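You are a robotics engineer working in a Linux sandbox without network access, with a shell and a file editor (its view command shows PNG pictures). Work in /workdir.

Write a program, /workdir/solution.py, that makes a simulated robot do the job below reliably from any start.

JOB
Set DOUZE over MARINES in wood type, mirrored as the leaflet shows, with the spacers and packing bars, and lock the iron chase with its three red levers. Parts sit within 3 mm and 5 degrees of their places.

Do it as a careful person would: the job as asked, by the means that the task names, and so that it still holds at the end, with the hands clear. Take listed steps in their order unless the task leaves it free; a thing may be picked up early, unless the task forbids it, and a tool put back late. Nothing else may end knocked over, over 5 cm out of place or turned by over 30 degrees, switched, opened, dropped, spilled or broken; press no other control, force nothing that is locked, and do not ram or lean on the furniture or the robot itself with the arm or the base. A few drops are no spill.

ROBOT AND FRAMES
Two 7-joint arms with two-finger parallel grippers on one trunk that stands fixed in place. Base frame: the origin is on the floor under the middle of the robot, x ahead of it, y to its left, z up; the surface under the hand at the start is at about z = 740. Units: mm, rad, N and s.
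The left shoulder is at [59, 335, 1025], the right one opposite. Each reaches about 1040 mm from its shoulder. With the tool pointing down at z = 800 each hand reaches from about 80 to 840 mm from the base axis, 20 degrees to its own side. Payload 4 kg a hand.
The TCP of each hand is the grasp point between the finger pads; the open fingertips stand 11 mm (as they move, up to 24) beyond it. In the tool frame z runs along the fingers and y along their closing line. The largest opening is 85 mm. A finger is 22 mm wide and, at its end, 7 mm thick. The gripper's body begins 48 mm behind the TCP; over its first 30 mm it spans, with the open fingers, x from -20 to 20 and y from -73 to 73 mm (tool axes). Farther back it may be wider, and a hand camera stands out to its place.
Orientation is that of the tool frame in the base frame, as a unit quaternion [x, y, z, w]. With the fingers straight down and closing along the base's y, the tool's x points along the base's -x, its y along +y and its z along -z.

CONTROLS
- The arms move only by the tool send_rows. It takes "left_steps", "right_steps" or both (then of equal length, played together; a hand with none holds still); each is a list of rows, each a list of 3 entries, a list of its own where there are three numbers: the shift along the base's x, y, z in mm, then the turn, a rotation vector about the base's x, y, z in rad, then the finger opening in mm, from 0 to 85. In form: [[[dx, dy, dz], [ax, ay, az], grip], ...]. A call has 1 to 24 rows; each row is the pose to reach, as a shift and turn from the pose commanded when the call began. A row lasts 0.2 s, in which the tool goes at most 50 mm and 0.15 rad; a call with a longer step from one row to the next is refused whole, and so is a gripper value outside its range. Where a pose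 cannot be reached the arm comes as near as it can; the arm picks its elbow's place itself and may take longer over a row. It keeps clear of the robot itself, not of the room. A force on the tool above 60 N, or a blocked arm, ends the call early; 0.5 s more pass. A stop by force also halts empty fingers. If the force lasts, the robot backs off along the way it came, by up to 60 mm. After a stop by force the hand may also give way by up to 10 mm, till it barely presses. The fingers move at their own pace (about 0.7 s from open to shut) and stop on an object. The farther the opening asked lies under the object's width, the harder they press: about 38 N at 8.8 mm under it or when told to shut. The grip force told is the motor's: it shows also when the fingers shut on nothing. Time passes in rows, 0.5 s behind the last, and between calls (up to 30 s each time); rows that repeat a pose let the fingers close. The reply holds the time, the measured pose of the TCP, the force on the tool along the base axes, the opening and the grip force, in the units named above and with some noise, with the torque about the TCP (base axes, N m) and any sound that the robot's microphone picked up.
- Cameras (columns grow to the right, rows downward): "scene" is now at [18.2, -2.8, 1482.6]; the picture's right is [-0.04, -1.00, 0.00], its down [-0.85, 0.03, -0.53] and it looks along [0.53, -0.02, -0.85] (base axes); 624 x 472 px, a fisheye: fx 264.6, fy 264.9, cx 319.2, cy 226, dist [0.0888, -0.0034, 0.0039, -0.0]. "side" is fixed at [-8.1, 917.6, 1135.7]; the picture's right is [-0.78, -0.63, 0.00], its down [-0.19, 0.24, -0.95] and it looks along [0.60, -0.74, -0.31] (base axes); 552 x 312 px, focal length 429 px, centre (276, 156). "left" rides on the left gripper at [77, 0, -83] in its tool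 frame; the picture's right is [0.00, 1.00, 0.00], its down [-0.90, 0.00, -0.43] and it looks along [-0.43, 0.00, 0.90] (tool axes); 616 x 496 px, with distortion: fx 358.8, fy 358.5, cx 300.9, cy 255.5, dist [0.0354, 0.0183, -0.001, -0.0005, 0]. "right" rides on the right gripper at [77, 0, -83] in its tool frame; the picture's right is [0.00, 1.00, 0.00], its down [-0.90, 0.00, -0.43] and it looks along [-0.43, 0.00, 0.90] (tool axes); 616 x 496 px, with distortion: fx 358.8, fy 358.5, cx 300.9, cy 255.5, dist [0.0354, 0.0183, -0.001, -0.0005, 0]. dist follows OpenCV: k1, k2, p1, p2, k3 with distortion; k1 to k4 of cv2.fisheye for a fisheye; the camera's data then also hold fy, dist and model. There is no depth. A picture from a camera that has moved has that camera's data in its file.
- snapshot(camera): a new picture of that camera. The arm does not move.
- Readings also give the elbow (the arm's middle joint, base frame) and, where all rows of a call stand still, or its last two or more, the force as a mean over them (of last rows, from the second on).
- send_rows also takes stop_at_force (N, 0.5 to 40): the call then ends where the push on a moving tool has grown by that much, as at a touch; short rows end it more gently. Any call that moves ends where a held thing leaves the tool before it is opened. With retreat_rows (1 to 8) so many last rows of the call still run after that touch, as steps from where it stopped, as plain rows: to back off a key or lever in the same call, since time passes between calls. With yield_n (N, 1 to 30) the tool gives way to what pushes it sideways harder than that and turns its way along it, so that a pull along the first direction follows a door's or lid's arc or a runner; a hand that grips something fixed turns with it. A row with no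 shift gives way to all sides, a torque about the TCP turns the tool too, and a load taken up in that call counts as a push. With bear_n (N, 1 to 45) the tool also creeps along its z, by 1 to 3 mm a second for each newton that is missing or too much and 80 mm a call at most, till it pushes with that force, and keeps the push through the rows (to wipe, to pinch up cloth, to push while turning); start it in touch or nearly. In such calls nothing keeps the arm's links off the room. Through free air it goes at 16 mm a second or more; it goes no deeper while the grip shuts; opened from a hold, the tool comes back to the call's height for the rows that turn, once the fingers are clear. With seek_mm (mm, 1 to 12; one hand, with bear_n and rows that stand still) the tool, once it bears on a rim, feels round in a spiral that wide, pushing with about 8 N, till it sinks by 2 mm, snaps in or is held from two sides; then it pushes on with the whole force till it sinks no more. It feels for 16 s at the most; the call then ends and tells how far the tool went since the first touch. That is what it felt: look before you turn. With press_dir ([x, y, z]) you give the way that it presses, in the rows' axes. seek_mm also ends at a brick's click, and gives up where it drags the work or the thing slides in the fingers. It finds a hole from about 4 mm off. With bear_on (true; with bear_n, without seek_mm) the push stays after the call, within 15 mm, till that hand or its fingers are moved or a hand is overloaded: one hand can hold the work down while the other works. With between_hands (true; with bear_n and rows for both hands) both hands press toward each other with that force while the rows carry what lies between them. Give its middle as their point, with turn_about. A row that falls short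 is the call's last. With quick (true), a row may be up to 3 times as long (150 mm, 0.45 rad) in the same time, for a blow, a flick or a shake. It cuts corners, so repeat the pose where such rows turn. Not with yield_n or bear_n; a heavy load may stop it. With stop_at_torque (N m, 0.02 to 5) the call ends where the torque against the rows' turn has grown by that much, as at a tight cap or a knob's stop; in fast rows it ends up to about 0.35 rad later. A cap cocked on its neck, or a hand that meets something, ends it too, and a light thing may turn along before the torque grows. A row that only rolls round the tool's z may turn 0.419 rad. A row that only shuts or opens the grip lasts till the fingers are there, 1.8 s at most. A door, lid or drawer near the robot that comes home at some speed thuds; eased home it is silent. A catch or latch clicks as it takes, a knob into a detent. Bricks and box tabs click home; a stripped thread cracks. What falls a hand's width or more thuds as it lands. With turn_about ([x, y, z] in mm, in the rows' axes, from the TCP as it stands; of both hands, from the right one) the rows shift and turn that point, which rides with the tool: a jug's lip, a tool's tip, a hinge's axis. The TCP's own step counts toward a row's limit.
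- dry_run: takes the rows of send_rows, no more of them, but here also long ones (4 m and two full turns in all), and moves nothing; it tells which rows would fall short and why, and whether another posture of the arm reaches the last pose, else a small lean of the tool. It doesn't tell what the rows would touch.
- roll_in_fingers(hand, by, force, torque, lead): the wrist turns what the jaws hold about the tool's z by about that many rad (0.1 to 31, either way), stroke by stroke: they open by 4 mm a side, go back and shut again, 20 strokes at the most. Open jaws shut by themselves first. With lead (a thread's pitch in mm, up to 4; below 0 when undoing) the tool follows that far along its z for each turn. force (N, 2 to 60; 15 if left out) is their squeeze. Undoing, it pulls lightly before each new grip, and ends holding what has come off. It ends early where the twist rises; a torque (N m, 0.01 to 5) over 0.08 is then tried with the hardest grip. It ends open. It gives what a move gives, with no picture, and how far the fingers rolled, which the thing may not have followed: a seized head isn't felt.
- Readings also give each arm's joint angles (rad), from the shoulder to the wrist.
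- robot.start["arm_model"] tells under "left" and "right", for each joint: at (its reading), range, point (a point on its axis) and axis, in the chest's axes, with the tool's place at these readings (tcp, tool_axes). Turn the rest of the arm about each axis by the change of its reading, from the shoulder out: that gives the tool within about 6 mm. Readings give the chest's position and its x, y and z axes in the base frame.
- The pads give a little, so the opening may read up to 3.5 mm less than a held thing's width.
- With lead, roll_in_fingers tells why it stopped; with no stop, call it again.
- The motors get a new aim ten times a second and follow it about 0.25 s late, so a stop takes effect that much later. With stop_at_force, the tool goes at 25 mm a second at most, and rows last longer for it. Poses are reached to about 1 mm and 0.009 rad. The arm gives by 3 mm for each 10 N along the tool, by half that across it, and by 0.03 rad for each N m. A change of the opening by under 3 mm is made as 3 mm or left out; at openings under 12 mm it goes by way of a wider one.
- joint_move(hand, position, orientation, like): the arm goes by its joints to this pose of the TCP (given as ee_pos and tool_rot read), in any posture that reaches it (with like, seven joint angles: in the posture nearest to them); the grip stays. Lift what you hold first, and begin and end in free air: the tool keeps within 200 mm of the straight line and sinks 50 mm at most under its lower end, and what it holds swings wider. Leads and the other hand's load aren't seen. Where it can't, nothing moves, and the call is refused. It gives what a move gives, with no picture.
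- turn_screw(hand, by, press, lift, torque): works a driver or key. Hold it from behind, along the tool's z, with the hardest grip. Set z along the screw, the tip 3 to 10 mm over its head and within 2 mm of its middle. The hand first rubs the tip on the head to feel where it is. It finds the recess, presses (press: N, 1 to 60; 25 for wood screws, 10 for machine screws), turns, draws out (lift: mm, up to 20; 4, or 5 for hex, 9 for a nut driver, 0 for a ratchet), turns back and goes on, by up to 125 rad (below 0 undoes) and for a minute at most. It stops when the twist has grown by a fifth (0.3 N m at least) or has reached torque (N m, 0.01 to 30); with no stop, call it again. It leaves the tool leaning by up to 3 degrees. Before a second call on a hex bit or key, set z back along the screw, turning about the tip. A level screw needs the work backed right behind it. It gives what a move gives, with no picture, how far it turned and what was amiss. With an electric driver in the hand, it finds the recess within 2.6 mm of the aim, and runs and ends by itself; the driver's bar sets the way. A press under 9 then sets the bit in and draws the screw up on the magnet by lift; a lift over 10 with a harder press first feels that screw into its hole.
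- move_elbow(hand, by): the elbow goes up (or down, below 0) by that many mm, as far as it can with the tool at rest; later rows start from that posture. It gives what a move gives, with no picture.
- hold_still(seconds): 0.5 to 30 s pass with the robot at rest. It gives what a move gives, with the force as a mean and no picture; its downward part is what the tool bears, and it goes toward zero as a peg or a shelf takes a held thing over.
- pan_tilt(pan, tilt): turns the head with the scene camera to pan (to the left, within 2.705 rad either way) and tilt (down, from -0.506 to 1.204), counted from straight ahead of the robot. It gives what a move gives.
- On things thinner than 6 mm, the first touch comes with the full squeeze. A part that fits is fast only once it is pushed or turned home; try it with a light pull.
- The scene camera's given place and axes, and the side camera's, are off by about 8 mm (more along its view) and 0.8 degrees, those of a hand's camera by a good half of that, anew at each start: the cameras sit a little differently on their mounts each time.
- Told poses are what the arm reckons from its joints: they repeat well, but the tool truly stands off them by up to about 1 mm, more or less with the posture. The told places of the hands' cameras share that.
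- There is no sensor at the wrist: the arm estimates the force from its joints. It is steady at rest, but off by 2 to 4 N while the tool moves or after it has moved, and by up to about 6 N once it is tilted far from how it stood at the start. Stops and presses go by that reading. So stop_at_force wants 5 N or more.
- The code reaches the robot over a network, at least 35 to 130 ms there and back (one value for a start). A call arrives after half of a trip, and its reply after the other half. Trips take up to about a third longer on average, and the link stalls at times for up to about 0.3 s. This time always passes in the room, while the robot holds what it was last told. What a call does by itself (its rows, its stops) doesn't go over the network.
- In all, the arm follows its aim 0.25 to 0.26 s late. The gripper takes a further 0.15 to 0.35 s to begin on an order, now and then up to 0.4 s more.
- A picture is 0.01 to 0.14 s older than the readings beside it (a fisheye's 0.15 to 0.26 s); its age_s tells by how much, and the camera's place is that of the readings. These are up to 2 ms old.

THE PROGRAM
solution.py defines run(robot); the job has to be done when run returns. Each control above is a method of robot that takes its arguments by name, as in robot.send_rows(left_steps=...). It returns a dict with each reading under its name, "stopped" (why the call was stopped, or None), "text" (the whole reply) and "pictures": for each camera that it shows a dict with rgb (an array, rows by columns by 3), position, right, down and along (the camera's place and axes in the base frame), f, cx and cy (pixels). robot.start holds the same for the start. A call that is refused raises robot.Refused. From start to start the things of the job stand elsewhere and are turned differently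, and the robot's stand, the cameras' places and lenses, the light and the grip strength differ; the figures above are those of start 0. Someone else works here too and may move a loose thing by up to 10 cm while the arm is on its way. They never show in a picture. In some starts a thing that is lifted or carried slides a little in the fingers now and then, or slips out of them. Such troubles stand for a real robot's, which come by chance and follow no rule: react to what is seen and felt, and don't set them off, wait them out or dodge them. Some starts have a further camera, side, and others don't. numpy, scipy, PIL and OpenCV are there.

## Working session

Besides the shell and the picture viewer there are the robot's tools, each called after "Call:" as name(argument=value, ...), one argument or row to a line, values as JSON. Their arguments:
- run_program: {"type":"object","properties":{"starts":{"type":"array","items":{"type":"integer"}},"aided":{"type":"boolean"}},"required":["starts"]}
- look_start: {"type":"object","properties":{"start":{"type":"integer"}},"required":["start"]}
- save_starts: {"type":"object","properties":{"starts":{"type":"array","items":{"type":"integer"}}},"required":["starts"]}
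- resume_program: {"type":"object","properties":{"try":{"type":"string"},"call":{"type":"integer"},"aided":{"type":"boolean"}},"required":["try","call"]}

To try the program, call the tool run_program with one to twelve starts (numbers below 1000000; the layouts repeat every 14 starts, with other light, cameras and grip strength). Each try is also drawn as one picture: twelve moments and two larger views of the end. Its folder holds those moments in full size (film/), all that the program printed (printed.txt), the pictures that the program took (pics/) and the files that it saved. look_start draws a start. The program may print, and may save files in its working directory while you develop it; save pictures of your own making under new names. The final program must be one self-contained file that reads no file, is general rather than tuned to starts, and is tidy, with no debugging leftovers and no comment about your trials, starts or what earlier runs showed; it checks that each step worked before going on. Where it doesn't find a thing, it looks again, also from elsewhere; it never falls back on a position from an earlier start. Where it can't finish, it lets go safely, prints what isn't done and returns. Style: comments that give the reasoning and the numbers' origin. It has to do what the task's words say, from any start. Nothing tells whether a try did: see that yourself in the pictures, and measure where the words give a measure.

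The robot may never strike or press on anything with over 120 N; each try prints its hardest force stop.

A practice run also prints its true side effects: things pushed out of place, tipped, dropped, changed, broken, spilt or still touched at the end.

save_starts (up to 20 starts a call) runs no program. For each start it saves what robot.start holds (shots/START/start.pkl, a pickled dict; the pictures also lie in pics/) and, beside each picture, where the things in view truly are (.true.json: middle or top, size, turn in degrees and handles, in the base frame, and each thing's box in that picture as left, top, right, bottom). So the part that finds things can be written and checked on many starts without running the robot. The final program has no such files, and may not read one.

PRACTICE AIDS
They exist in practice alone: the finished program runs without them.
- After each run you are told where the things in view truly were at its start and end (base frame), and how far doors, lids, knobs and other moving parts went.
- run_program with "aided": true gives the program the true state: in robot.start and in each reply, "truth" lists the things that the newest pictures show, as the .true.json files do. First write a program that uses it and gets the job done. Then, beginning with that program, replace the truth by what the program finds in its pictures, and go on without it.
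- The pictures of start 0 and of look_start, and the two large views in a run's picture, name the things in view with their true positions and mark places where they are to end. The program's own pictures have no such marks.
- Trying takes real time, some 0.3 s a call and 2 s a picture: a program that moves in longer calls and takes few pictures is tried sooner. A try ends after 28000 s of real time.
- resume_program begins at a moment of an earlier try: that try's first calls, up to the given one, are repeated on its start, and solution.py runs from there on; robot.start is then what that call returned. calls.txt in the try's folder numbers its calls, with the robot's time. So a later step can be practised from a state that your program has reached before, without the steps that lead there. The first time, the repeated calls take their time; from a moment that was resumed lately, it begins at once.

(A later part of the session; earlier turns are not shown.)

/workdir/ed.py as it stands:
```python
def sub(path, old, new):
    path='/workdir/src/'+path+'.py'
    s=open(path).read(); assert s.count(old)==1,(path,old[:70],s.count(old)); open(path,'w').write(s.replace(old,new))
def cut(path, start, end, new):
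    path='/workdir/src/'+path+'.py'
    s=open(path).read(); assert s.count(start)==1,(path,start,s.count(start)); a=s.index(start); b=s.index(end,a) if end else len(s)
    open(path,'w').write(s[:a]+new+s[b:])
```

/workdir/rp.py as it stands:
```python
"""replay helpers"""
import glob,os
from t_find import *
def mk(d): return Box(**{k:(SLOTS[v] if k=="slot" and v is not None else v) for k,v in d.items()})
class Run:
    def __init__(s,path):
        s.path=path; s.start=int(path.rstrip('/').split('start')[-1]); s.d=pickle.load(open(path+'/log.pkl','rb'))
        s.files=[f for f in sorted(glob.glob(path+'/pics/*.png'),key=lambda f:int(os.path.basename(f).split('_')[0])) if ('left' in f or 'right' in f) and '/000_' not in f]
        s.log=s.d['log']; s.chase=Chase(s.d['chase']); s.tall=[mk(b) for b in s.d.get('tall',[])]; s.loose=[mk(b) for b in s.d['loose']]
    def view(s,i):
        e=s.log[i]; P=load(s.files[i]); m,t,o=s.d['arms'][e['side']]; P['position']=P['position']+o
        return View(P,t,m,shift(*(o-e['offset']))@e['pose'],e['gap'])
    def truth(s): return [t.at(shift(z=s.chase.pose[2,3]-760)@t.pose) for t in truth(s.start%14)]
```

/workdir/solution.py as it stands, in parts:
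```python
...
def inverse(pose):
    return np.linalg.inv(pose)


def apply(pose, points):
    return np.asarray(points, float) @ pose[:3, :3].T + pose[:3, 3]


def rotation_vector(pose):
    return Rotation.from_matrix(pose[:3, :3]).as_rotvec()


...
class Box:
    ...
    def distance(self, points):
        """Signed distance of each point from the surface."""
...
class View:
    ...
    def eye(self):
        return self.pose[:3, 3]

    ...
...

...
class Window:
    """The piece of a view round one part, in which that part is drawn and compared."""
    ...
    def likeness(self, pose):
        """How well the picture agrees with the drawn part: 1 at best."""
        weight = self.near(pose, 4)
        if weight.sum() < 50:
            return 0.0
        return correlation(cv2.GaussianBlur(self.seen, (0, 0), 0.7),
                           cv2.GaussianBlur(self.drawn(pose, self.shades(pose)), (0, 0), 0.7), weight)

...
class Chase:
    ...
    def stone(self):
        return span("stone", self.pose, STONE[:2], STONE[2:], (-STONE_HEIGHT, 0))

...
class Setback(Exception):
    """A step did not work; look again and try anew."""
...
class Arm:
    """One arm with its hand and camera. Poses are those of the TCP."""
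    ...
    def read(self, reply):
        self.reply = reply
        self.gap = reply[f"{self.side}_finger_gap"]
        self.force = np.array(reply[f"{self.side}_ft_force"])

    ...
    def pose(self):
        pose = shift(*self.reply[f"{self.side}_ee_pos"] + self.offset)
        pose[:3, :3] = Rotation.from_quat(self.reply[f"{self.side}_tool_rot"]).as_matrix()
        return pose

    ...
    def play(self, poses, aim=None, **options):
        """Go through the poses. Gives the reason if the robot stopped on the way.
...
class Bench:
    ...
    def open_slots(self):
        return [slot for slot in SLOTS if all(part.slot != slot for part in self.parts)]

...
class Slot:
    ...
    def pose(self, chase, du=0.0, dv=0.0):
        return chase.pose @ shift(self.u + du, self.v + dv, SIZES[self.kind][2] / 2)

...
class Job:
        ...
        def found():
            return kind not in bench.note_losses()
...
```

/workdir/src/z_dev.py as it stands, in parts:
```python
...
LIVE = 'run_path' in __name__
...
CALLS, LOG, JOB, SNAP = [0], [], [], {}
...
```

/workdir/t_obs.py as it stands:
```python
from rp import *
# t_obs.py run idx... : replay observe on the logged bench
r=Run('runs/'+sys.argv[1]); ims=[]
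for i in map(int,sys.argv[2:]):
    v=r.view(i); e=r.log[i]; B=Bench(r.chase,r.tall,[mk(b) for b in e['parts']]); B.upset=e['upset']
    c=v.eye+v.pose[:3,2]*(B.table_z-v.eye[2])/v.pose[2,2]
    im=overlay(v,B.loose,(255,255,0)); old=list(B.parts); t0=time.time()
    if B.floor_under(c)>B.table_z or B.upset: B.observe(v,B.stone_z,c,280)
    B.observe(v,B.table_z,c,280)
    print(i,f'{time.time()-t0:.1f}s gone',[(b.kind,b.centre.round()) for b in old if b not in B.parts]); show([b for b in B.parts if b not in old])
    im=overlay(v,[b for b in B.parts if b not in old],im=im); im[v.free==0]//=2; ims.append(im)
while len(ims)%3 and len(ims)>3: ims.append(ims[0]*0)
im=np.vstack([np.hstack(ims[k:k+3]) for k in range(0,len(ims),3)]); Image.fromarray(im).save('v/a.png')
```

View /workdir/v/a.png

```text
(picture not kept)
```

```bash
cd /workdir && export OMP_NUM_THREADS=1 && cat > /tmp/e4.py <<'EOF'
import sys; sys.path.insert(0,'/workdir')
from ed import sub, cut
sub('c_geom','''    seen_from: float = np.inf   # distance of the camera that gave the pose
''','''    seen_from: float = np.inf   # how remote the look was that gave the pose
''')
sub('d_vision','''    def sample(self, image, points):''','''    def remoteness(self, point):
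        """The distance from which a look straight down would show a spot as coarsely."""
        return np.sum((self.eye - point) ** 2) / max(self.eye[2] - point[2], 1.0)

    def sample(self, image, points):''')
sub('d_vision','''found.seen_from = np.linalg.norm(view.eye - found.centre)''','''found.seen_from = view.remoteness(found.centre)''')
sub('d_vision','''                              (length, width, 24), seen_from=np.linalg.norm(view.eye - spot)
                              if whole else np.inf))''','''                              (length, width, 24), seen_from=view.remoteness(spot) if whole else np.inf))''')
cut('g_bench','''            # A nearer look counts for more''',None,'''            if not any(outranks(old, new) and (new.seen_from == np.inf
                                               or Window(view, old).likeness(old.pose) > 0.6)
                       for old in rivals):
                self.parts = [box for box in self.parts if box not in rivals] + [new]


def outranks(old, new):
    """Whether an earlier finding stands, unless the new picture plainly gainsays it: a
    nearer look counts for more, and a long bar for more than a piece of it."""
    nearer = old.seen_from < new.seen_from * (0.8 if old.kind == new.kind else 1.1)
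    return old.kind != "wood" and (new.kind == "wood" or nearer or max(old.size) > 2 * max(new.size))
''')
sub('i_job','''0 if box.kind == "wood" else 360):''','''0 if box.kind == "wood" else 400):''')
EOF
python3 /tmp/e4.py
cat > inject.txt <<'EOF'
def injected(p, where):
    rng = np.random.default_rng(); done = set(); _follow = Arm.follow
    def follow(self, poses):
        job = JOB[0]; fr = __import__('sys')._getframe
        if len(self.load) and fr(1).f_code.co_name == 'go' and len(poses) > 8:
            key = len(job.bench.open_slots())
            if key not in done:
                done.add(key)
                st = job.bench.chase.stone()
                far = lambda q: st.distance(np.c_[apply(q, self.load)[:, :2], np.full(len(self.load), 750)]).min()
                ks = [k for k in range(5, len(poses)) if where(far(poses[k]), far(poses[min(k + 1, len(poses) - 1)]))]
                if ks and rng.random() < (1 if key in (10, 2, 1) else p):
                    k = int(rng.choice(ks)); g = float(min(self.gap + 14, 85))
                    if k > 18: self.play(poses[:k - 15])
                    seg = poses[(k - 15 if k > 18 else 0):k + 1]; last = self.pose; seg = seg + [seg[-1]] * 2
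                    rows = [[(q - last)[:3, 3].tolist(), rotation_vector(q @ inverse(last)).tolist(), g if j >= len(seg) - 5 else float(self.grip)] for j, q in enumerate(seg)]
                    self.read(self.robot.send_rows(**{f"{self.side}_steps": rows})); self.grip = g
                    raise Setback("INJECTED DROP at %s" % self.pose[:3, 3].round())
        return _follow(self, poses)
    Arm.follow = follow
EOF
cat > build.sh <<'EOF'
cd /workdir
case "$1" in
 final) cat src/[a-i]*.py > solution.py;;
 table) (cat src/*.py inject.txt; echo "if LIVE: injected(${2:-0.5}, lambda a, b: min(a, b) > 45)") > solution.py;;
 any) (cat src/*.py inject.txt; echo "if LIVE: injected(${2:-0.3}, lambda a, b: True)") > solution.py;;
 chase) (cat src/*.py inject.txt; echo "if LIVE: injected(${2:-0.3}, lambda a, b: a < 5)") > solution.py;;
 *) cat src/*.py > solution.py;;
esac
EOF
sh build.sh table 0.6; python3 -c "import solution"
```

```text
(no output)
```

Call:
run_program(
  starts=[0,2,3,4,5,6],
)

```text
start 0: the program ran to its end; ended at 419 s after 174 calls; force stops 0; side effects: none; picture: runs/016_start0/film.png
truly, at the start (base frame, mm): blank spacer middle [635.0, -232.0, 748.0], turned 48.0 degrees; letter d block middle [427.0, 6.0, 752.0], turned -108.0 degrees; letter o block middle [390.0, 108.0, 752.0], turned -163.0 degrees; letter u block middle [535.0, -295.0, 752.0], turned -9.0 degrees; letter z block middle [662.0, -148.0, 752.0], turned -51.0 degrees; letter e block middle [453.0, -211.0, 752.0], turned 17.0 degrees; blank spacer middle [692.0, -206.0, 748.0], turned -36.0 degrees; letter m block middle [860.0, 389.0, 752.0], turned -180.0 degrees; letter a block middle [457.0, 485.0, 752.0], turned 146.0 degrees; letter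 r block middle [557.0, 267.0, 752.0], turned 83.0 degrees; letter i block middle [405.0, 332.0, 752.0], turned -49.0 degrees; letter n block middle [603.0, -174.0, 752.0], turned 110.0 degrees; letter e block middle [394.0, -53.0, 752.0], turned -23.0 degrees; letter s block middle [373.0, 161.0, 752.0], turned -81.0 degrees; thin spacing strip middle [703.0, 497.0, 748.0], turned 94.0 degrees; short packing bar middle [629.0, 422.0, 748.0], turned 89.0 degrees
truly, at the end (base frame, mm): blank spacer middle [629.0, -174.0, 752.0], turned 15.0 degrees; letter d block middle [427.0, 6.0, 752.0], turned -108.0 degrees; letter o block middle [390.0, 108.0, 752.0], turned -163.0 degrees; letter u block middle [535.0, -295.0, 752.0], turned -9.0 degrees; letter z block middle [663.0, -146.0, 752.0], turned -51.0 degrees; letter e block middle [453.0, -211.0, 752.0], turned 17.0 degrees; blank spacer middle [692.0, -206.0, 748.0], turned -36.0 degrees; letter m block middle [860.0, 389.0, 752.0], turned -180.0 degrees; letter a block middle [457.0, 485.0, 752.0], turned 146.0 degrees; letter r block middle [557.0, 267.0, 752.0], turned 83.0 degrees; letter i block middle [405.0, 332.0, 752.0], turned -49.0 degrees; letter n block middle [601.0, -175.0, 752.0], turned 106.0 degrees; letter e block middle [394.0, -53.0, 752.0], turned -23.0 degrees; letter s block middle [373.0, 161.0, 752.0], turned -81.0 degrees; thin spacing strip middle [703.0, 497.0, 748.0], turned 94.0 degrees; short packing bar middle [629.0, 422.0, 748.0], turned 89.0 degrees
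Not finished: the spacer was not found (not set: spacer, D, O, U, Z, E, spacer, strip, M, A, R, I, N, E, S, long bar, short bar; levers open: 3).

start 2: the program ran to its end; ended at 1384 s after 640 calls; force stops 0; side effects: none; picture: runs/016_start2/film.png
truly, at the start (base frame, mm): blank spacer middle [348.0, -206.0, 748.0], turned -101.0 degrees; letter d block middle [489.0, -200.0, 752.0], turned -43.0 degrees; letter o block middle [749.0, 313.0, 752.0], turned -96.0 degrees; letter u block middle [750.0, -245.0, 752.0], turned -109.0 degrees; letter z block middle [647.0, -391.0, 752.0], turned -143.0 degrees; letter e block middle [632.0, -297.0, 752.0], turned 31.0 degrees; blank spacer middle [576.0, -438.0, 748.0], turned 42.0 degrees; letter m block middle [648.0, 330.0, 752.0], turned -53.0 degrees; letter a block middle [410.0, 105.0, 752.0], turned -104.0 degrees; letter r block middle [474.0, 191.0, 752.0], turned -89.0 degrees; letter i block middle [495.0, -59.0, 752.0], turned 28.0 degrees; letter n block middle [483.0, -401.0, 752.0], turned -32.0 degrees; letter e block middle [913.0, -270.0, 752.0], turned -77.0 degrees; letter s block middle [574.0, 398.0, 752.0], turned 119.0 degrees; thin spacing strip middle [774.0, 390.0, 748.0], turned 177.0 degrees; short packing bar middle [422.0, 19.0, 748.0], turned -9.0 degrees
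truly, at the end (base frame, mm): blank spacer middle [686.0, 23.0, 768.0], turned -90.0 degrees; letter d block middle [686.0, -105.0, 772.0], turned -90.0 degrees; letter o block middle [686.0, -77.0, 772.0], turned -90.0 degrees; letter u block middle [686.0, -49.0, 772.0], turned -90.0 degrees; letter z block middle [686.0, -24.0, 772.0], turned -90.0 degrees; letter e block middle [642.0, -1.0, 772.0], turned -90.0 degrees; blank spacer middle [686.0, -131.0, 768.0], turned -90.0 degrees; letter m block middle [642.0, -127.0, 772.0], turned -90.0 degrees; letter a block middle [642.0, -95.0, 772.0], turned -90.0 degrees; letter r block middle [642.0, -67.0, 772.0], turned -90.0 degrees; letter i block middle [642.0, -47.0, 772.0], turned -90.0 degrees; letter n block middle [642.0, -26.0, 772.0], turned 90.0 degrees; letter e block middle [686.0, -1.0, 772.0], turned -90.0 degrees; letter s block middle [642.0, 23.0, 772.0], turned -91.0 degrees; thin spacing strip middle [664.0, -54.0, 768.0], turned 90.0 degrees; short packing bar middle [664.0, 42.0, 768.0], turned -180.0 degrees
DOUZE over MARINES is set and the chase is locked.

start 3: the program ran to its end; ended at 1616 s after 708 calls; force stops 0; side effects: none; picture: runs/016_start3/film.png
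truly, at the start (base frame, mm): blank spacer middle [386.0, -337.0, 748.0], turned 153.0 degrees; letter d block middle [407.0, -59.0, 752.0], turned 62.0 degrees; letter o block middle [326.0, 250.0, 752.0], turned -149.0 degrees; letter u block middle [591.0, -377.0, 752.0], turned 62.0 degrees; letter z block middle [456.0, -390.0, 752.0], turned 136.0 degrees; letter e block middle [563.0, -306.0, 752.0], turned -128.0 degrees; blank spacer middle [317.0, -432.0, 748.0], turned -121.0 degrees; letter m block middle [671.0, 197.0, 752.0], turned 97.0 degrees; letter a block middle [755.0, -13.0, 752.0], turned 174.0 degrees; letter r block middle [675.0, 285.0, 752.0], turned 61.0 degrees; letter i block middle [418.0, 18.0, 752.0], turned -61.0 degrees; letter n block middle [366.0, -198.0, 752.0], turned -144.0 degrees; letter e block middle [632.0, -438.0, 752.0], turned 48.0 degrees; letter s block middle [408.0, 455.0, 752.0], turned -148.0 degrees; thin spacing strip middle [554.0, 376.0, 748.0], turned 23.0 degrees; short packing bar middle [753.0, 235.0, 748.0], turned 59.0 degrees
truly, at the end (base frame, mm): blank spacer middle [636.0, -131.0, 768.0], turned 90.0 degrees; letter d block middle [636.0, -105.0, 772.0], turned -90.0 degrees; letter o block middle [636.0, -77.0, 772.0], turned -90.0 degrees; letter u block middle [636.0, -49.0, 772.0], turned -90.0 degrees; letter z block middle [636.0, -24.0, 772.0], turned -90.0 degrees; letter e block middle [592.0, -1.0, 772.0], turned -90.0 degrees; blank spacer middle [636.0, 23.0, 768.0], turned 90.0 degrees; letter m block middle [592.0, -127.0, 772.0], turned -90.0 degrees; letter a block middle [592.0, -95.0, 772.0], turned -90.0 degrees; letter r block middle [592.0, -67.0, 772.0], turned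 -90.0 degrees; letter i block middle [592.0, -47.0, 772.0], turned 90.0 degrees; letter n block middle [592.0, -26.0, 772.0], turned -90.0 degrees; letter e block middle [636.0, -1.0, 772.0], turned -90.0 degrees; letter s block middle [592.0, 23.0, 772.0], turned -90.0 degrees; thin spacing strip middle [614.0, -54.0, 768.0], turned -90.0 degrees; short packing bar middle [614.0, 42.0, 768.0], turned 1.0 degrees
DOUZE over MARINES is set and the chase is locked.

start 4: the program ran to its end; ended at 1612 s after 684 calls; force stops 0; side effects: none; picture: runs/016_start4/film.png
truly, at the start (base frame, mm): blank spacer middle [450.0, 3.0, 748.0], turned -17.0 degrees; letter d block middle [703.0, -246.0, 752.0], turned 162.0 degrees; letter o block middle [401.0, 65.0, 752.0], turned -70.0 degrees; letter u block middle [524.0, -470.0, 752.0], turned -114.0 degrees; letter z block middle [386.0, -84.0, 752.0], turned 111.0 degrees; letter e block middle [402.0, -11.0, 752.0], turned 13.0 degrees; blank spacer middle [587.0, -221.0, 748.0], turned 93.0 degrees; letter m block middle [454.0, 429.0, 752.0], turned 121.0 degrees; letter a block middle [559.0, 308.0, 752.0], turned -48.0 degrees; letter r block middle [624.0, 405.0, 752.0], turned 176.0 degrees; letter i block middle [413.0, 133.0, 752.0], turned -3.0 degrees; letter n block middle [808.0, -327.0, 752.0], turned 79.0 degrees; letter e block middle [590.0, -420.0, 752.0], turned -24.0 degrees; letter s block middle [423.0, 254.0, 752.0], turned -152.0 degrees; thin spacing strip middle [662.0, 458.0, 748.0], turned -5.0 degrees; short packing bar middle [734.0, 271.0, 748.0], turned -79.0 degrees
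truly, at the end (base frame, mm): blank spacer middle [636.0, 22.0, 768.0], turned 90.0 degrees; letter d block middle [636.0, -105.0, 772.0], turned -90.0 degrees; letter o block middle [636.0, -77.0, 772.0], turned 90.0 degrees; letter u block middle [636.0, -49.0, 772.0], turned -90.0 degrees; letter z block middle [636.0, -24.0, 772.0], turned -90.0 degrees; letter e block middle [592.0, -1.0, 772.0], turned -90.0 degrees; blank spacer middle [636.0, -131.0, 768.0], turned -90.0 degrees; letter m block middle [592.0, -127.0, 772.0], turned -90.0 degrees; letter a block middle [592.0, -95.0, 772.0], turned -90.0 degrees; letter r block middle [591.0, -67.0, 772.0], turned -90.0 degrees; letter i block middle [592.0, -47.0, 772.0], turned -90.0 degrees; letter n block middle [591.0, -26.0, 772.0], turned -90.0 degrees; letter e block middle [636.0, -1.0, 772.0], turned -90.0 degrees; letter s block middle [592.0, 23.0, 772.0], turned -90.0 degrees; thin spacing strip middle [614.0, -54.0, 768.0], turned -90.0 degrees; short packing bar middle [614.0, 42.0, 768.0], turned -179.0 degrees
DOUZE over MARINES is set and the chase is locked.

start 5: the program ran to its end; ended at 668 s after 302 calls; force stops 0; side effects: none; picture: runs/016_start5/film.png
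truly, at the start (base frame, mm): blank spacer middle [727.0, -328.0, 748.0], turned -25.0 degrees; letter d block middle [306.0, -190.0, 752.0], turned 101.0 degrees; letter o block middle [620.0, 164.0, 752.0], turned 91.0 degrees; letter u block middle [607.0, -463.0, 752.0], turned 0.0 degrees; letter z block middle [351.0, -246.0, 752.0], turned 90.0 degrees; letter e block middle [457.0, -13.0, 752.0], turned -157.0 degrees; blank spacer middle [668.0, -228.0, 748.0], turned 117.0 degrees; letter m block middle [702.0, 405.0, 752.0], turned 33.0 degrees; letter a block middle [382.0, 16.0, 752.0], turned -174.0 degrees; letter r block middle [802.0, 261.0, 752.0], turned 124.0 degrees; letter i block middle [526.0, 346.0, 752.0], turned -4.0 degrees; letter n block middle [791.0, -392.0, 752.0], turned 86.0 degrees; letter e block middle [428.0, -374.0, 752.0], turned -154.0 degrees; letter s block middle [478.0, 152.0, 752.0], turned -54.0 degrees; thin spacing strip middle [713.0, 275.0, 748.0], turned -76.0 degrees; short packing bar middle [482.0, 479.0, 748.0], turned 164.0 degrees
truly, at the end (base frame, mm): blank spacer middle [636.0, -131.0, 768.0], turned -90.0 degrees; letter d block middle [636.0, -105.0, 772.0], turned -90.0 degrees; letter o block middle [636.0, -77.0, 772.0], turned 90.0 degrees; letter u block middle [636.0, -49.0, 772.0], turned -90.0 degrees; letter z block middle [636.0, -24.0, 772.0], turned -90.0 degrees; letter e block middle [457.0, -13.0, 752.0], turned -157.0 degrees; blank spacer middle [668.0, -228.0, 748.0], turned 117.0 degrees; letter m block middle [702.0, 405.0, 752.0], turned 33.0 degrees; letter a block middle [382.0, 16.0, 752.0], turned -174.0 degrees; letter r block middle [802.0, 261.0, 752.0], turned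 124.0 degrees; letter i block middle [526.0, 346.0, 752.0], turned -4.0 degrees; letter n block middle [791.0, -392.0, 752.0], turned 86.0 degrees; letter e block middle [485.0, -320.0, 752.0], turned -133.0 degrees; letter s block middle [478.0, 152.0, 752.0], turned -54.0 degrees; thin spacing strip middle [713.0, 275.0, 748.0], turned -76.0 degrees; short packing bar middle [482.0, 479.0, 748.0], turned 164.0 degrees
Not finished: the E was not found (not set: E, spacer, strip, M, A, R, I, N, E, S, long bar, short bar; levers open: 3).

start 6: the program ran to its end; ended at 1233 s after 577 calls; force stops 0; side effects: none; picture: runs/016_start6/film.png
truly, at the start (base frame, mm): blank spacer middle [420.0, -98.0, 748.0], turned 2.0 degrees; letter d block middle [666.0, -258.0, 752.0], turned 157.0 degrees; letter o block middle [685.0, 284.0, 752.0], turned 157.0 degrees; letter u block middle [499.0, -338.0, 752.0], turned 122.0 degrees; letter z block middle [562.0, -181.0, 752.0], turned 0.0 degrees; letter e block middle [331.0, -145.0, 752.0], turned 137.0 degrees; blank spacer middle [595.0, -303.0, 748.0], turned -25.0 degrees; letter m block middle [596.0, 359.0, 752.0], turned 137.0 degrees; letter a block middle [323.0, 66.0, 752.0], turned 91.0 degrees; letter r block middle [661.0, 490.0, 752.0], turned -95.0 degrees; letter i block middle [426.0, 130.0, 752.0], turned 11.0 degrees; letter n block middle [740.0, 53.0, 752.0], turned -19.0 degrees; letter e block middle [452.0, -32.0, 752.0], turned -11.0 degrees; letter s block middle [721.0, 176.0, 752.0], turned -101.0 degrees; thin spacing strip middle [368.0, 314.0, 748.0], turned -61.0 degrees; short packing bar middle [837.0, 355.0, 748.0], turned 153.0 degrees
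truly, at the end (base frame, mm): blank spacer middle [636.0, 72.0, 768.0], turned 90.0 degrees; letter d block middle [636.0, -55.0, 772.0], turned -90.0 degrees; letter o block middle [636.0, -27.0, 772.0], turned 90.0 degrees; letter u block middle [636.0, 0.0, 772.0], turned -90.0 degrees; letter z block middle [636.0, 25.0, 772.0], turned -90.0 degrees; letter e block middle [592.0, 49.0, 772.0], turned -90.0 degrees; blank spacer middle [636.0, -82.0, 768.0], turned 90.0 degrees; letter m block middle [592.0, -77.0, 772.0], turned -90.0 degrees; letter a block middle [592.0, -45.0, 772.0], turned -90.0 degrees; letter r block middle [592.0, -17.0, 772.0], turned -90.0 degrees; letter i block middle [592.0, 3.0, 772.0], turned 90.0 degrees; letter n block middle [592.0, 24.0, 772.0], turned -90.0 degrees; letter e block middle [636.0, 48.0, 772.0], turned -90.0 degrees; letter s block middle [592.0, 72.0, 772.0], turned -90.0 degrees; thin spacing strip middle [614.0, -5.0, 768.0], turned -90.0 degrees; short packing bar middle [614.0, 92.0, 768.0], turned -179.0 degrees
DOUZE over MARINES is set and the chase is locked.
```

```bash
cd /workdir; for s in 2 3 4 6; do echo "#### $s"; grep -A4 "SETBACK\|REPLY" runs/016_start$s/notes.txt | grep "SETBACK\|REPLY\|search\|~" | cut -c1-170; grep "carry.*~" runs/016_start$s/notes.txt | cut -c1-170; done; for s in 0 5; do echo "#### $s"; grep -A12 "SETBACK" runs/016_start$s/notes.txt | cut -c1-200 | tail -n 28; done
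```

```text
#### 2
SETBACK INJECTED DROP at [ 607. -387.  828.] #26 c73
SETBACK the fingers did not close on the D #31 c103
SETBACK INJECTED DROP at [ 650. -389.  828.] #43 c176
SETBACK INJECTED DROP at [ 631. -298.  828.] #50 c210
E 914.2 -270.3 103 @270 | E 615.3 -309.9 -165 ~[-1.  0.  0.][-1.  -0.3] @268 | spacer 349.0 -206.1 -101 @245 #51 c214
SETBACK INJECTED DROP at [ 349. -204.  828.] #56 c242
E 615.3 -309.9 -165 ~[-1.  0.  0.][-1.  -0.3] @268 | spacer 355.0 -206.8 -116 @261 #57 c247
    REPLY None | ['heard: thud'] #62 c275
SETBACK INJECTED DROP at [745. 254. 889.] #62 c275
E 615.3 -309.9 -165 ~[-1.  0.  0.][-1.  -0.3] @268 | wood 790.2 293.1 162 @inf #63 c279
  search strip #63 c279
SETBACK INJECTED DROP at [667. 251. 830.] #70 c313
E 615.3 -309.9 -165 ~[-1.  0.  0.][-1.  -0.3] @268 | M 601.8 348.5 -135 @308 #71 c317
SETBACK INJECTED DROP at [413. 105. 828.] #76 c349
A 407.8 107.6 88 @258 | E 615.3 -309.9 -165 ~[-1.  0.  0.][-1.  -0.3] @268 #77 c353
SETBACK INJECTED DROP at [ 534. -346.  829.] #88 c423
E 615.3 -309.9 -165 ~[-1.  0.  0.][-1.  -0.3] @268 | N 489.4 -406.3 -29 @314 #89 c427
SETBACK INJECTED DROP at [ 607. -343.  827.] #96 c467
SETBACK INJECTED DROP at [ 624. -336.  829.] #108 c533
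  search long bar #109 c537
SETBACK INJECTED DROP at [458.  14. 829.] #118 c573
  carry E ~[1. 0. 0.][-1.  -0.3] right to [ 557. -380.  751.]  2.53 50.0 [155.  -0.  55.] [232.  -0. -35.] #96 c463
#### 3
SETBACK INJECTED DROP at [405. -61. 828.] #31 c99
SETBACK INJECTED DROP at [371. 226. 828.] #37 c132
SETBACK INJECTED DROP at [ 594. -367.  828.] #43 c167
    REPLY stopped in row 9 (right hand): the held thing left the tool; the commanded pose is now the measured one | [] #51 c205
SETBACK stopped in row 9 (right hand): the held thing left the tool; the commanded pose is now the measured one #51 c205
SETBACK INJECTED DROP at [ 413. -349.  830.] #61 c263
SETBACK INJECTED DROP at [590. 295. 830.] #67 c298
  search strip #68 c302
SETBACK INJECTED DROP at [670. 197. 828.] #76 c356
SETBACK INJECTED DROP at [429. 130. 830.] #83 c399
A 464.8 110.1 2 ~[-1.  0.  0.][1. 0.] @250 #84 c403
SETBACK INJECTED DROP at [674. 286. 830.] #91 c453
SETBACK INJECTED DROP at [406. 457. 830.] #107 c555
SETBACK INJECTED DROP at [734. 205. 830.] #120 c626
short bar 755.2 221.7 145 ~[-1.  0.  0.][-0.8  0.6] @256 #121 c630
  carry strip ~[0. 1. 0.][ 0.9 -0.4] left handover [ 414. -380.  748.]  0.25 31.0 [245.   0.   0.] [ 16. -45.  -0.] #72 c313
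  carry A ~[-1.  0.  0.][1.  0.1] left to [414. 195. 754.]  ~[-1.  0.  0.][0.7 0.7] 0.34 50.0 [32.  0.  0.] [69.  0.  0.] #86 c408
  carry A ~[1. 0. 0.][0.7 0.8] left to [414. 295. 751.]  2.43 50.0 [228.  -0. -35.] [31.  0. 55.] #87 c419
  carry short bar ~[-1.  0.  0.][-0.8  0.6] left to [529. 370. 748.]  3.13 85.0 [140.  -0.  55.] [216.   0. -35.] #123 c636
#### 4
SETBACK INJECTED DROP at [ 582. -370.  828.] #34 c132
  search U #35 c136
    REPLY stopped in row 2 (right hand): the arm was blocked (upper arm on something outside); the commanded pose is now the measured one | [] #39 c156
SETBACK stopped in row 2 (right hand): the arm was blocked (upper arm on something outside); the commanded pose is now the measured one #39 c156
SETBACK INJECTED DROP at [411. -76. 828.] #46 c191
Z 382.8 -100.4 -69 ~[-1.  0.  0.][ 0.4 -0.9] @277 #47 c195
SETBACK INJECTED DROP at [ 610. -395.  828.] #53 c237
SETBACK INJECTED DROP at [679. 385. 829.] #62 c292
  search strip #63 c296
SETBACK INJECTED DROP at [575. 271. 829.] #75 c377
SETBACK INJECTED DROP at [641. 339. 829.] #81 c411
SETBACK INJECTED DROP at [413. 134. 829.] #87 c447
E 402.3 -11.9 -167 @204 | I 433.0 131.2 -3 ~[-1.  0.  0.][ 1. -0.] @270 #88 c451
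SETBACK INJECTED DROP at [403. -11. 830.] #97 c514
SETBACK INJECTED DROP at [715. 276. 830.] #113 c603
short bar 705.5 288.5 139 ~[-1.  0.  0.][-0.8  0.7] @261 #114 c607
  carry U ~[-1.  0.  0.][ 0.7 -0.7] right to [ 438. -430.  751.]  2.96 43.0 [202.   0. -35.] [77.  0. 55.] #39 c145
  carry Z ~[1. 0. 0.][ 0.4 -0.9] right to [ 415. -230.  751.]  2.5 50.0 [256.   0. -35.] [50.  0. 55.] #49 c199
  carry strip ~[0. 1. 0.][0.1 1. ] left handover [ 369. -280.  748.]  0.25 31.0 [165.   0.   0.] [ 16. -45.  -0.] #67 c306
  carry I ~[-1.  0.  0.][ 1. -0.] left to [484. 345. 751.]  2.87 50.0 [198.   0. -35.] [54. -0. 55.] #90 c457
  carry short bar ~[-1.  0.  0.][-0.8  0.7] left to [530. 370. 748.]  3.03 85.0 [310.  -0. -35.] [60. -0. 55.] #116 c615
#### 6
SETBACK INJECTED DROP at [ 610. -236.  827.] #26 c73
SETBACK INJECTED DROP at [683. 285. 828.] #34 c126
SETBACK INJECTED DROP at [422. -97. 828.] #51 c226
SETBACK INJECTED DROP at [381. 307. 830.] #57 c260
SETBACK INJECTED DROP at [606. 326. 827.] #63 c294
SETBACK INJECTED DROP at [ 448. -313.  830.] #90 c462
  search long bar #91 c466
SETBACK INJECTED DROP at [773. 310. 891.] #98 c499
SETBACK no hand can look at that spot #98 c501
  search short bar #98 c503
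SETBACK no hand can look at that spot #98 c503
SETBACK no hand can look at that spot #98 c505
SETBACK no hand can look at that spot #98 c507
SETBACK no hand can look at that spot #98 c509
#### 0
spacer 692.1 -206.4 144 @188 | wood 899.5 -115.5 180 @inf | wood 634.0 -171.0 106 @inf #48 c131
SETBACK no hand can look at that spot #48 c131
  inspect [949. 220.] False #48 c133
spacer 692.1 -206.4 144 @188 | wood 899.5 -115.5 180 @inf | wood 634.0 -171.0 106 @inf #48 c133
SETBACK no hand can look at that spot #48 c133
  inspect [949. 170.] False #48 c135
spacer 692.1 -206.4 144 @188 | wood 899.5 -115.5 180 @inf | wood 634.0 -171.0 106 @inf #48 c135
  inspect [274. 320.] True #49 c137
spacer 692.1 -206.4 144 @188 | wood 899.5 -115.5 180 @inf | wood 634.0 -171.0 106 @inf #49 c137
  inspect [919. 337.] True #50 c140
spacer 692.1 -206.4 144 @188 | wood 899.5 -115.5 180 @inf | wood 634.0 -171.0 106 @inf #50 c140
  inspect [661. 330.] True #51 c142
spacer 692.1 -206.4 144 @188 | wood 899.5 -115.5 180 @inf | wood 634.0 -171.0 106 @inf #51 c142
  inspect [499. 345.] True #52 c144
spacer 692.1 -206.4 144 @188 | wood 899.5 -115.5 180 @inf | wood 634.0 -171.0 106 @inf #52 c144
  inspect [589. 420.] True #53 c146
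spacer 692.1 -206.4 144 @188 | wood 899.5 -115.5 180 @inf | wood 634.0 -171.0 106 @inf #53 c146
--
SETBACK no hand can look at that spot #62 c165
  inspect [ 899. -115.] False #62 c167
spacer 692.1 -206.4 144 @188 | wood 899.5 -115.5 180 @inf | wood 613.1 -178.6 19 @272 #62 c167
  inspect [ 613. -179.] True #63 c169
spacer 692.1 -206.4 144 @188 | wood 899.5 -115.5 180 @inf | wood 621.3 -175.6 109 @200 #63 c169
SETBACK no hand can look at that spot #63 c169
  inspect [ 899. -115.] False #63 c171
spacer 692.1 -206.4 144 @188 | wood 899.5 -115.5 180 @inf | wood 621.3 -175.6 109 @200 #63 c171
STUCK the spacer was not found #63 c171
END real 505.56 cpu 168.01 #63 c174
#### 5
E 456.5 -13.0 23 @347 | spacer 668.0 -227.7 117 @290 #68 c257
SETBACK no hand can look at that spot #68 c257
  inspect [ 950. -229.] False #68 c259
E 456.5 -13.0 23 @347 | spacer 668.0 -227.7 117 @290 #68 c259
SETBACK no hand can look at that spot #68 c259
  inspect [950. -79.] False #68 c261
E 456.5 -13.0 23 @347 | spacer 668.0 -227.7 117 @290 #68 c261
SETBACK no hand can look at that spot #68 c261
  inspect [ 950. -129.] False #68 c263
E 456.5 -13.0 23 @347 | spacer 668.0 -227.7 117 @290 #68 c263
  inspect [320. -79.] True #69 c265
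E 458.1 -13.0 23 @338 | spacer 668.0 -227.7 117 @290 #69 c265
SETBACK no hand can look at that spot #69 c265
  inspect [950.  21.] False #69 c267
E 458.1 -13.0 23 @338 | spacer 668.0 -227.7 117 @290 #69 c267
SETBACK no hand can look at that spot #69 c267
  inspect [950. -29.] False #69 c269
E 458.1 -13.0 23 @338 | spacer 668.0 -227.7 117 @290 #69 c269
  inspect [320. 121.] True #70 c272
E 458.1 -13.0 23 @338 | spacer 668.0 -227.7 117 @290 #70 c272
  inspect [440. 137.] True #71 c274
E 457.5 -13.8 23 @383 | spacer 668.0 -227.7 117 @290 #71 c274
  inspect [230. 121.] True #72 c276
E 457.5 -13.8 23 @383 | spacer 668.0 -227.7 117 @290 #72 c276
  inspect [920. 137.] True #73 c279
E 457.5 -13.8 23 @383 | spacer 668.0 -227.7 117 @290 #73 c279
  inspect [680. 221.] True #74 c281
E 457.5 -13.8 23 @383 | spacer 668.0 -227.7 117 @290 #74 c281
```

```bash
cd /workdir && export OMP_NUM_THREADS=1 && grep -n -B8 -A8 "upper arm" runs/016_start4/notes.txt | cut -c1-200; awk '/^--- 15[2-8] /,/^--- 159 /' runs/016_start4/texts.txt | grep -v "^left\|^chest\|^head" | cut -c1-260 | grep "^---\|elbow\|joint\|ee_pos\|stopped\|time"; grep -l "blocked" runs/*/texts.txt; cat runs/016_start4/printed.txt | tail -n 5; ls runs/016_start4/film; grep -n "^ *15[3-7]" runs/016_start4/calls.txt | cut -c1-100
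```

```text
43-U 546.0 -451.3 136 ~[-1.  0.  0.][-0.7  0.7] @276 #37 c140
44-  off O 0.9 0.0 0.3 | D -0.1 0.0 0.5 | space -0.2 0.1 -0.3 #38 c142
45-== 3 U 308.0 #38 c142
46-  refit U ~[-1.  0.  0.][ 0.7 -0.7] 1.0 [-0.03 -0.01] #39 c145
47-  carry U ~[-1.  0.  0.][ 0.7 -0.7] right to [ 438. -430.  751.]  2.96 43.0 [202.   0. -35.] [77.  0. 55.] #39 c145
48-  gripped right 36 36.1 [ 0.93 -0.14 -0.06] [-0.4 -0.8  1.4] #39 c150
49-  landed False [ 0.36 -1.3   0.22] [-1.4 -3.3  6.8] 36.1 #39 c153
50-== 3 U 350.4 #39 c155
51:    REPLY stopped in row 2 (right hand): the arm was blocked (upper arm on something outside); the commanded pose is now the measured one | [] #39 c156
52:SETBACK stopped in row 2 (right hand): the arm was blocked (upper arm on something outside); the commanded pose is now the measured one #39 c156
53-  inspect [ 438. -431.] True #40 c160
54-U 437.5 -430.8 -134 @255 #40 c160
55-  off O 0.5 -0.1 0.2 | D -0.6 -0.1 0.1 | space -0.2 0.2 -0.2 #41 c162
56-== 3 U 360.0 #41 c162
57-  refit U 0.98 [ 0.01 -0.  ] #42 c164
58-  carry U right to [615. -43. 771.]  0.13 50.0 [118.   0.   0.] [297.   0.   0.] #42 c164
59-  gripped right 36 36.4 [0.07 0.29 0.37] [-1.9 -0.1  0.9] #42 c167
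60-  landed False [-0.11 -0.25  0.3 ] [-1.6 -1.2  3.7] 36.4 #42 c170
--- 152 send_rows right_steps=[[-42.36081094375419, 70.90422665327088, -1.0152638190363632], [0.11149267222864612, -0.13149399595251124, 0.17613859398601917], 24.0] (4)
time_s: 342.4
right_ee_pos: [426.6, -437.8, 827.7]
right_joint angles: [-1.646, 1.143, -0.991, 2.171, -0.18, 0.354, 1.944]
right_elbow: [22.9, -709.1, 1204.0]
right joints allow a turn about the tool's z of: [6.109, -2.443]
--- 153 send_rows right_steps=[[0.4391890562457661, -1.995773346729095, -63.615263819036386], [0.005968488865194129, -0.0019057214043770182, -0.0034461234264039457], 24.0] (21) stop_at_force=8 ()
time_s: 347.2
right_ee_pos: [427.4, -441.1, 765.3]
right_joint angles: [-1.62, 1.306, -0.902, 2.133, -0.101, 0.284, 2.005]
right_elbow: [32.9, -733.9, 1139.9]
right joints allow a turn about the tool's z of: [6.109, -2.269]
--- 154 send_rows right_steps=[[0.0, 0.0, 0.0], [-5.091162222541004e-18, -3.1783327087228175e-17, 1.7573251170546905e-17], 43.0] (1)
time_s: 348.8
right_ee_pos: [427.3, -440.9, 765.3]
right_joint angles: [-1.618, 1.306, -0.904, 2.133, -0.101, 0.283, 2.004]
right_elbow: [32.9, -733.9, 1139.9]
right joints allow a turn about the tool's z of: [6.109, -2.443]
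--- 155 send_rows right_steps=[[0.0, 0.0, 26.0], [-5.091162222541004e-18, -3.1783327087228175e-17, 1.7573251170546905e-17], 43.0] (5)
time_s: 350.4
right_ee_pos: [429.7, -432.8, 787.6]
right_joint angles: [-1.62, 1.262, -0.941, 2.155, -0.122, 0.3, 1.972]
right_elbow: [32.9, -728.1, 1157.0]
right joints allow a turn about the tool's z of: [6.109, -2.443]
--- 156 send_rows right_steps=[[0.0, 0.0, 32.77017604245441], [-5.907721335465945e-17, 3.5660621234016145e-18, 5.763346924348055e-17], 43.0] (4)
time_s: 351.4
right_ee_pos: [429.3, -430.1, 794.2]
right_joint angles: [-1.616, 1.246, -0.949, 2.161, -0.127, 0.304, 1.96]
right_elbow: [34.0, -726.0, 1163.9]
right joints allow a turn about the tool's z of: [6.109, -2.443]
stopped in row 2 (right hand): the arm was blocked (upper arm on something outside); the commanded pose is now the measured one
--- 157 send_rows left_steps=[[0.0, 0.0, 0.0], [-3.6641814180350948e-19, -5.514065948085294e-20, -2.2552500425816702e-17], 0.0] (1)
time_s: 352.2
right_ee_pos: [429.5, -430.3, 794.1]
right_joint angles: [-1.616, 1.246, -0.949, 2.161, -0.126, 0.304, 1.96]
right_elbow: [34.0, -726.0, 1163.9]
--- 158 send_rows right_steps=[[0.0, 0.0, 26.240076051107053], [-5.1903009084233084e-17, 5.911929337828257e-17, -7.405517396209854e-17], 43.0] (4)
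time_s: 353.6
right_ee_pos: [431.2, -427.7, 819.9]
right_joint angles: [-1.623, 1.185, -0.993, 2.169, -0.148, 0.339, 1.925]
right_elbow: [30.9, -717.0, 1187.9]
right joints allow a turn about the tool's z of: [6.109, -2.443]
--- 159 send_rows right_steps=[[6.14819956787602, -18.208308018093078, 89.21988843218412], [-0.9262006517498912, 0.35484310683924436, 0.6916433438392042], 43.0] (12)
runs/016_start4/texts.txt
DOUZE over MARINES is set and the chase is locked.
00_0s.png
01_58s.png
02_98s.png
03_169s.png
04_261s.png
05_370s.png
06_577s.png
07_755s.png
08_933s.png
09_1149s.png
10_1346s.png
11_1612s.png
153:153 347.2 s send_rows
154:154 348.8 s send_rows
155:155 350.4 s send_rows
156:156 351.4 s send_rows
157:157 352.2 s send_rows
```

```bash
cd /workdir && export OMP_NUM_THREADS=1 && grep -A7 "INJECTED" runs/016_start5/notes.txt | tail -n 9 | cut -c1-200;  grep -A7 "INJECTED" runs/016_start0/notes.txt | tail -n 9 | cut -c1-200
```

```text
--
SETBACK INJECTED DROP at [ 512. -293.  828.] #53 c219
  inspect [ 511. -295.] True #54 c223
E 458.0 -12.9 23 @314 | spacer 667.7 -226.8 118 @307 #54 c223
  search E #54 c223
  inspect [ 511. -295.] True #55 c225
E 458.0 -12.9 23 @314 | spacer 667.7 -226.8 118 @307 #55 c225
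  inspect [ 511. -325.] True #56 c227
E 458.0 -12.9 23 @314 | spacer 667.7 -226.8 118 @307 #56 c227
SETBACK INJECTED DROP at [ 637. -160.  828.] #27 c75
  inspect [ 638. -160.] True #28 c79
spacer 692.1 -206.4 144 @188 #28 c79
  search spacer #28 c79
  inspect [ 638. -160.] True #29 c81
spacer 692.1 -206.4 144 @188 #29 c81
  inspect [ 638. -190.] True #30 c83
spacer 692.1 -206.4 144 @188 | wood 634.4 -171.0 92 @281 #30 c83
```

```bash
cd /workdir && export OMP_NUM_THREADS=1 && cat > t_elb.py <<'EOF'
import glob,re,sys,numpy as np
for p in sorted(sum([glob.glob('runs/%s_*'%a) for a in sys.argv[1:]],[])):
    t=open(p+'/texts.txt').read(); o=[]
    for s in('right','left'):
        E=np.array([eval(x) for x in re.findall(s+r'_elbow: (\[.*\])',t)]); o.append(f"{s} |y|max {np.abs(E[:,1]).max():.0f} at {E[np.abs(E[:,1]).argmax()].round()} xmin {E[:,0].min():.0f} zmin {E[:,2].min():.0f}")
    print(p[5:],' | '.join(o))
EOF
python3 t_elb.py 014 015 016; python3 - <<'EOF'
from PIL import Image
import glob
ims=[Image.open(f'/workdir/runs/016_start4/film/05_370s.png').convert('RGB'),Image.open(glob.glob('/workdir/runs/016_start4/pics/*scene.png')[-1]).convert('RGB')]
W=sum(i.width for i in ims); o=Image.new('RGB',(W,max(i.height for i in ims))); x=0
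for i in ims: o.paste(i,(x,0)); x+=i.width
o.resize((W*3//2,o.height*3//2)).save('/workdir/v/b.png')
EOF
python3 t_obs.py 016_start5 54 55 56 && cp v/a.png v/c.png; python3 t_obs.py 016_start0 28 29 63; python3 -c "
from PIL import Image
a,b=Image.open('v/c.png'),Image.open('v/a.png'); o=Image.new('RGB',(a.width,2*a.height)); o.paste(a); o.paste(b,(0,a.height)); o.save('v/a.png')"
```

```text
014_start1 right |y|max 466 at [ 133. -466. 1416.] xmin 133 zmin 1131 | left |y|max 629 at [ 166.  629. 1302.] xmin 134 zmin 1117
014_start10 right |y|max 509 at [ 350. -509. 1272.] xmin 136 zmin 1167 | left |y|max 484 at [ 297.  484. 1337.] xmin 137 zmin 1129
014_start12 right |y|max 496 at [ 263. -496. 1354.] xmin 138 zmin 1190 | left |y|max 429 at [ 139.  429. 1426.] xmin 139 zmin 1151
014_start13 right |y|max 473 at [ 229. -473. 1383.] xmin 139 zmin 1155 | left |y|max 607 at [ 155.  607. 1327.] xmin 137 zmin 1095
014_start14 right |y|max 490 at [ 244. -490. 1368.] xmin 139 zmin 1158 | left |y|max 521 at [ 263.  521. 1340.] xmin 133 zmin 1166
014_start16 right |y|max 435 at [ 358. -435. 1303.] xmin 139 zmin 1150 | left |y|max 551 at [ 135.  551. 1375.] xmin 134 zmin 1126
014_start17 right |y|max 507 at [ 300. -507. 1322.] xmin 107 zmin 1179 | left |y|max 464 at [ 134.  464. 1417.] xmin 91 zmin 1121
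014_start18 right |y|max 537 at [ 282. -537. 1317.] xmin 140 zmin 1166 | left |y|max 593 at [ 147.  593. 1342.] xmin 133 zmin 1158
014_start19 right |y|max 490 at [ 188. -490. 1392.] xmin 98 zmin 1184 | left |y|max 517 at [ 132.  517. 1395.] xmin 131 zmin 1130
014_start7 right |y|max 466 at [ 348. -466. 1300.] xmin 120 zmin 1176 | left |y|max 591 at [ 149.  591. 1343.] xmin 131 zmin 1098
014_start8 right |y|max 613 at [ 317. -613. 1201.] xmin 132 zmin 1141 | left |y|max 447 at [ 230.  447. 1392.] xmin 138 zmin 1141
014_start9 right |y|max 496 at [ 376. -496. 1248.] xmin 138 zmin 1136 | left |y|max 507 at [ 131.  507. 1400.] xmin 131 zmin 1116
015_start12 right |y|max 496 at [ 263. -496. 1354.] xmin 136 zmin 1192 | left |y|max 428 at [ 139.  428. 1426.] xmin 139 zmin 1149
015_start8 right |y|max 547 at [ 252. -547. 1330.] xmin 95 zmin 1150 | left |y|max 485 at [ 132.  485. 1409.] xmin 132 zmin 1124
015_start9 right |y|max 512 at [ 402. -512. 1189.] xmin 131 zmin 1127 | left |y|max 549 at [ 135.  549. 1376.] xmin 130 zmin 1146
016_start0 right |y|max 429 at [ 138. -429. 1426.] xmin 82 zmin 1220 | left |y|max 479 at [ 392.  479. 1235.] xmin 32 zmin 1220
016_start2 right |y|max 583 at [ 357. -583. 1183.] xmin 139 zmin 1147 | left |y|max 504 at [ 132.  504. 1401.] xmin 130 zmin 1126
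016_start3 right |y|max 529 at [ 261. -529. 1337.] xmin 126 zmin 1138 | left |y|max 644 at [ 336.  644. 1077.] xmin 108 zmin 1058
016_start4 right |y|max 734 at [  33. -734. 1140.] xmin 23 zmin 1088 | left |y|max 726 at [199. 726. 990.] xmin 133 zmin 950
016_start5 right |y|max 479 at [ 273. -479. 1356.] xmin 73 zmin 1195 | left |y|max 466 at [ 208.  466. 1394.] xmin 50 zmin 1162
016_start6 right |y|max 431 at [ 138. -431. 1426.] xmin 120 zmin 1118 | left |y|max 575 at [ 140.  575. 1357.] xmin 135 zmin 1134
54 5.4s gone [('long bar', array([ 525., -284.,  748.]))]
long bar 525.7 -284.3 71 @257 #-1 c0
55 2.4s gone [('long bar', array([ 525., -284.,  748.]))]
long bar 526.7 -282.1 71 @277 #-1 c0
56 2.5s gone []
 #-1 c0
28 8.3s gone []
 #-1 c0
29 7.3s gone []
 #-1 c0
63 6.3s gone [('Z', array([ 663., -146.,  752.])), ('wood', array([ 613., -179.,  752.]))]
Z 662.4 -145.8 129 @190 | wood 621.1 -175.7 109 @200 #-1 c0
```

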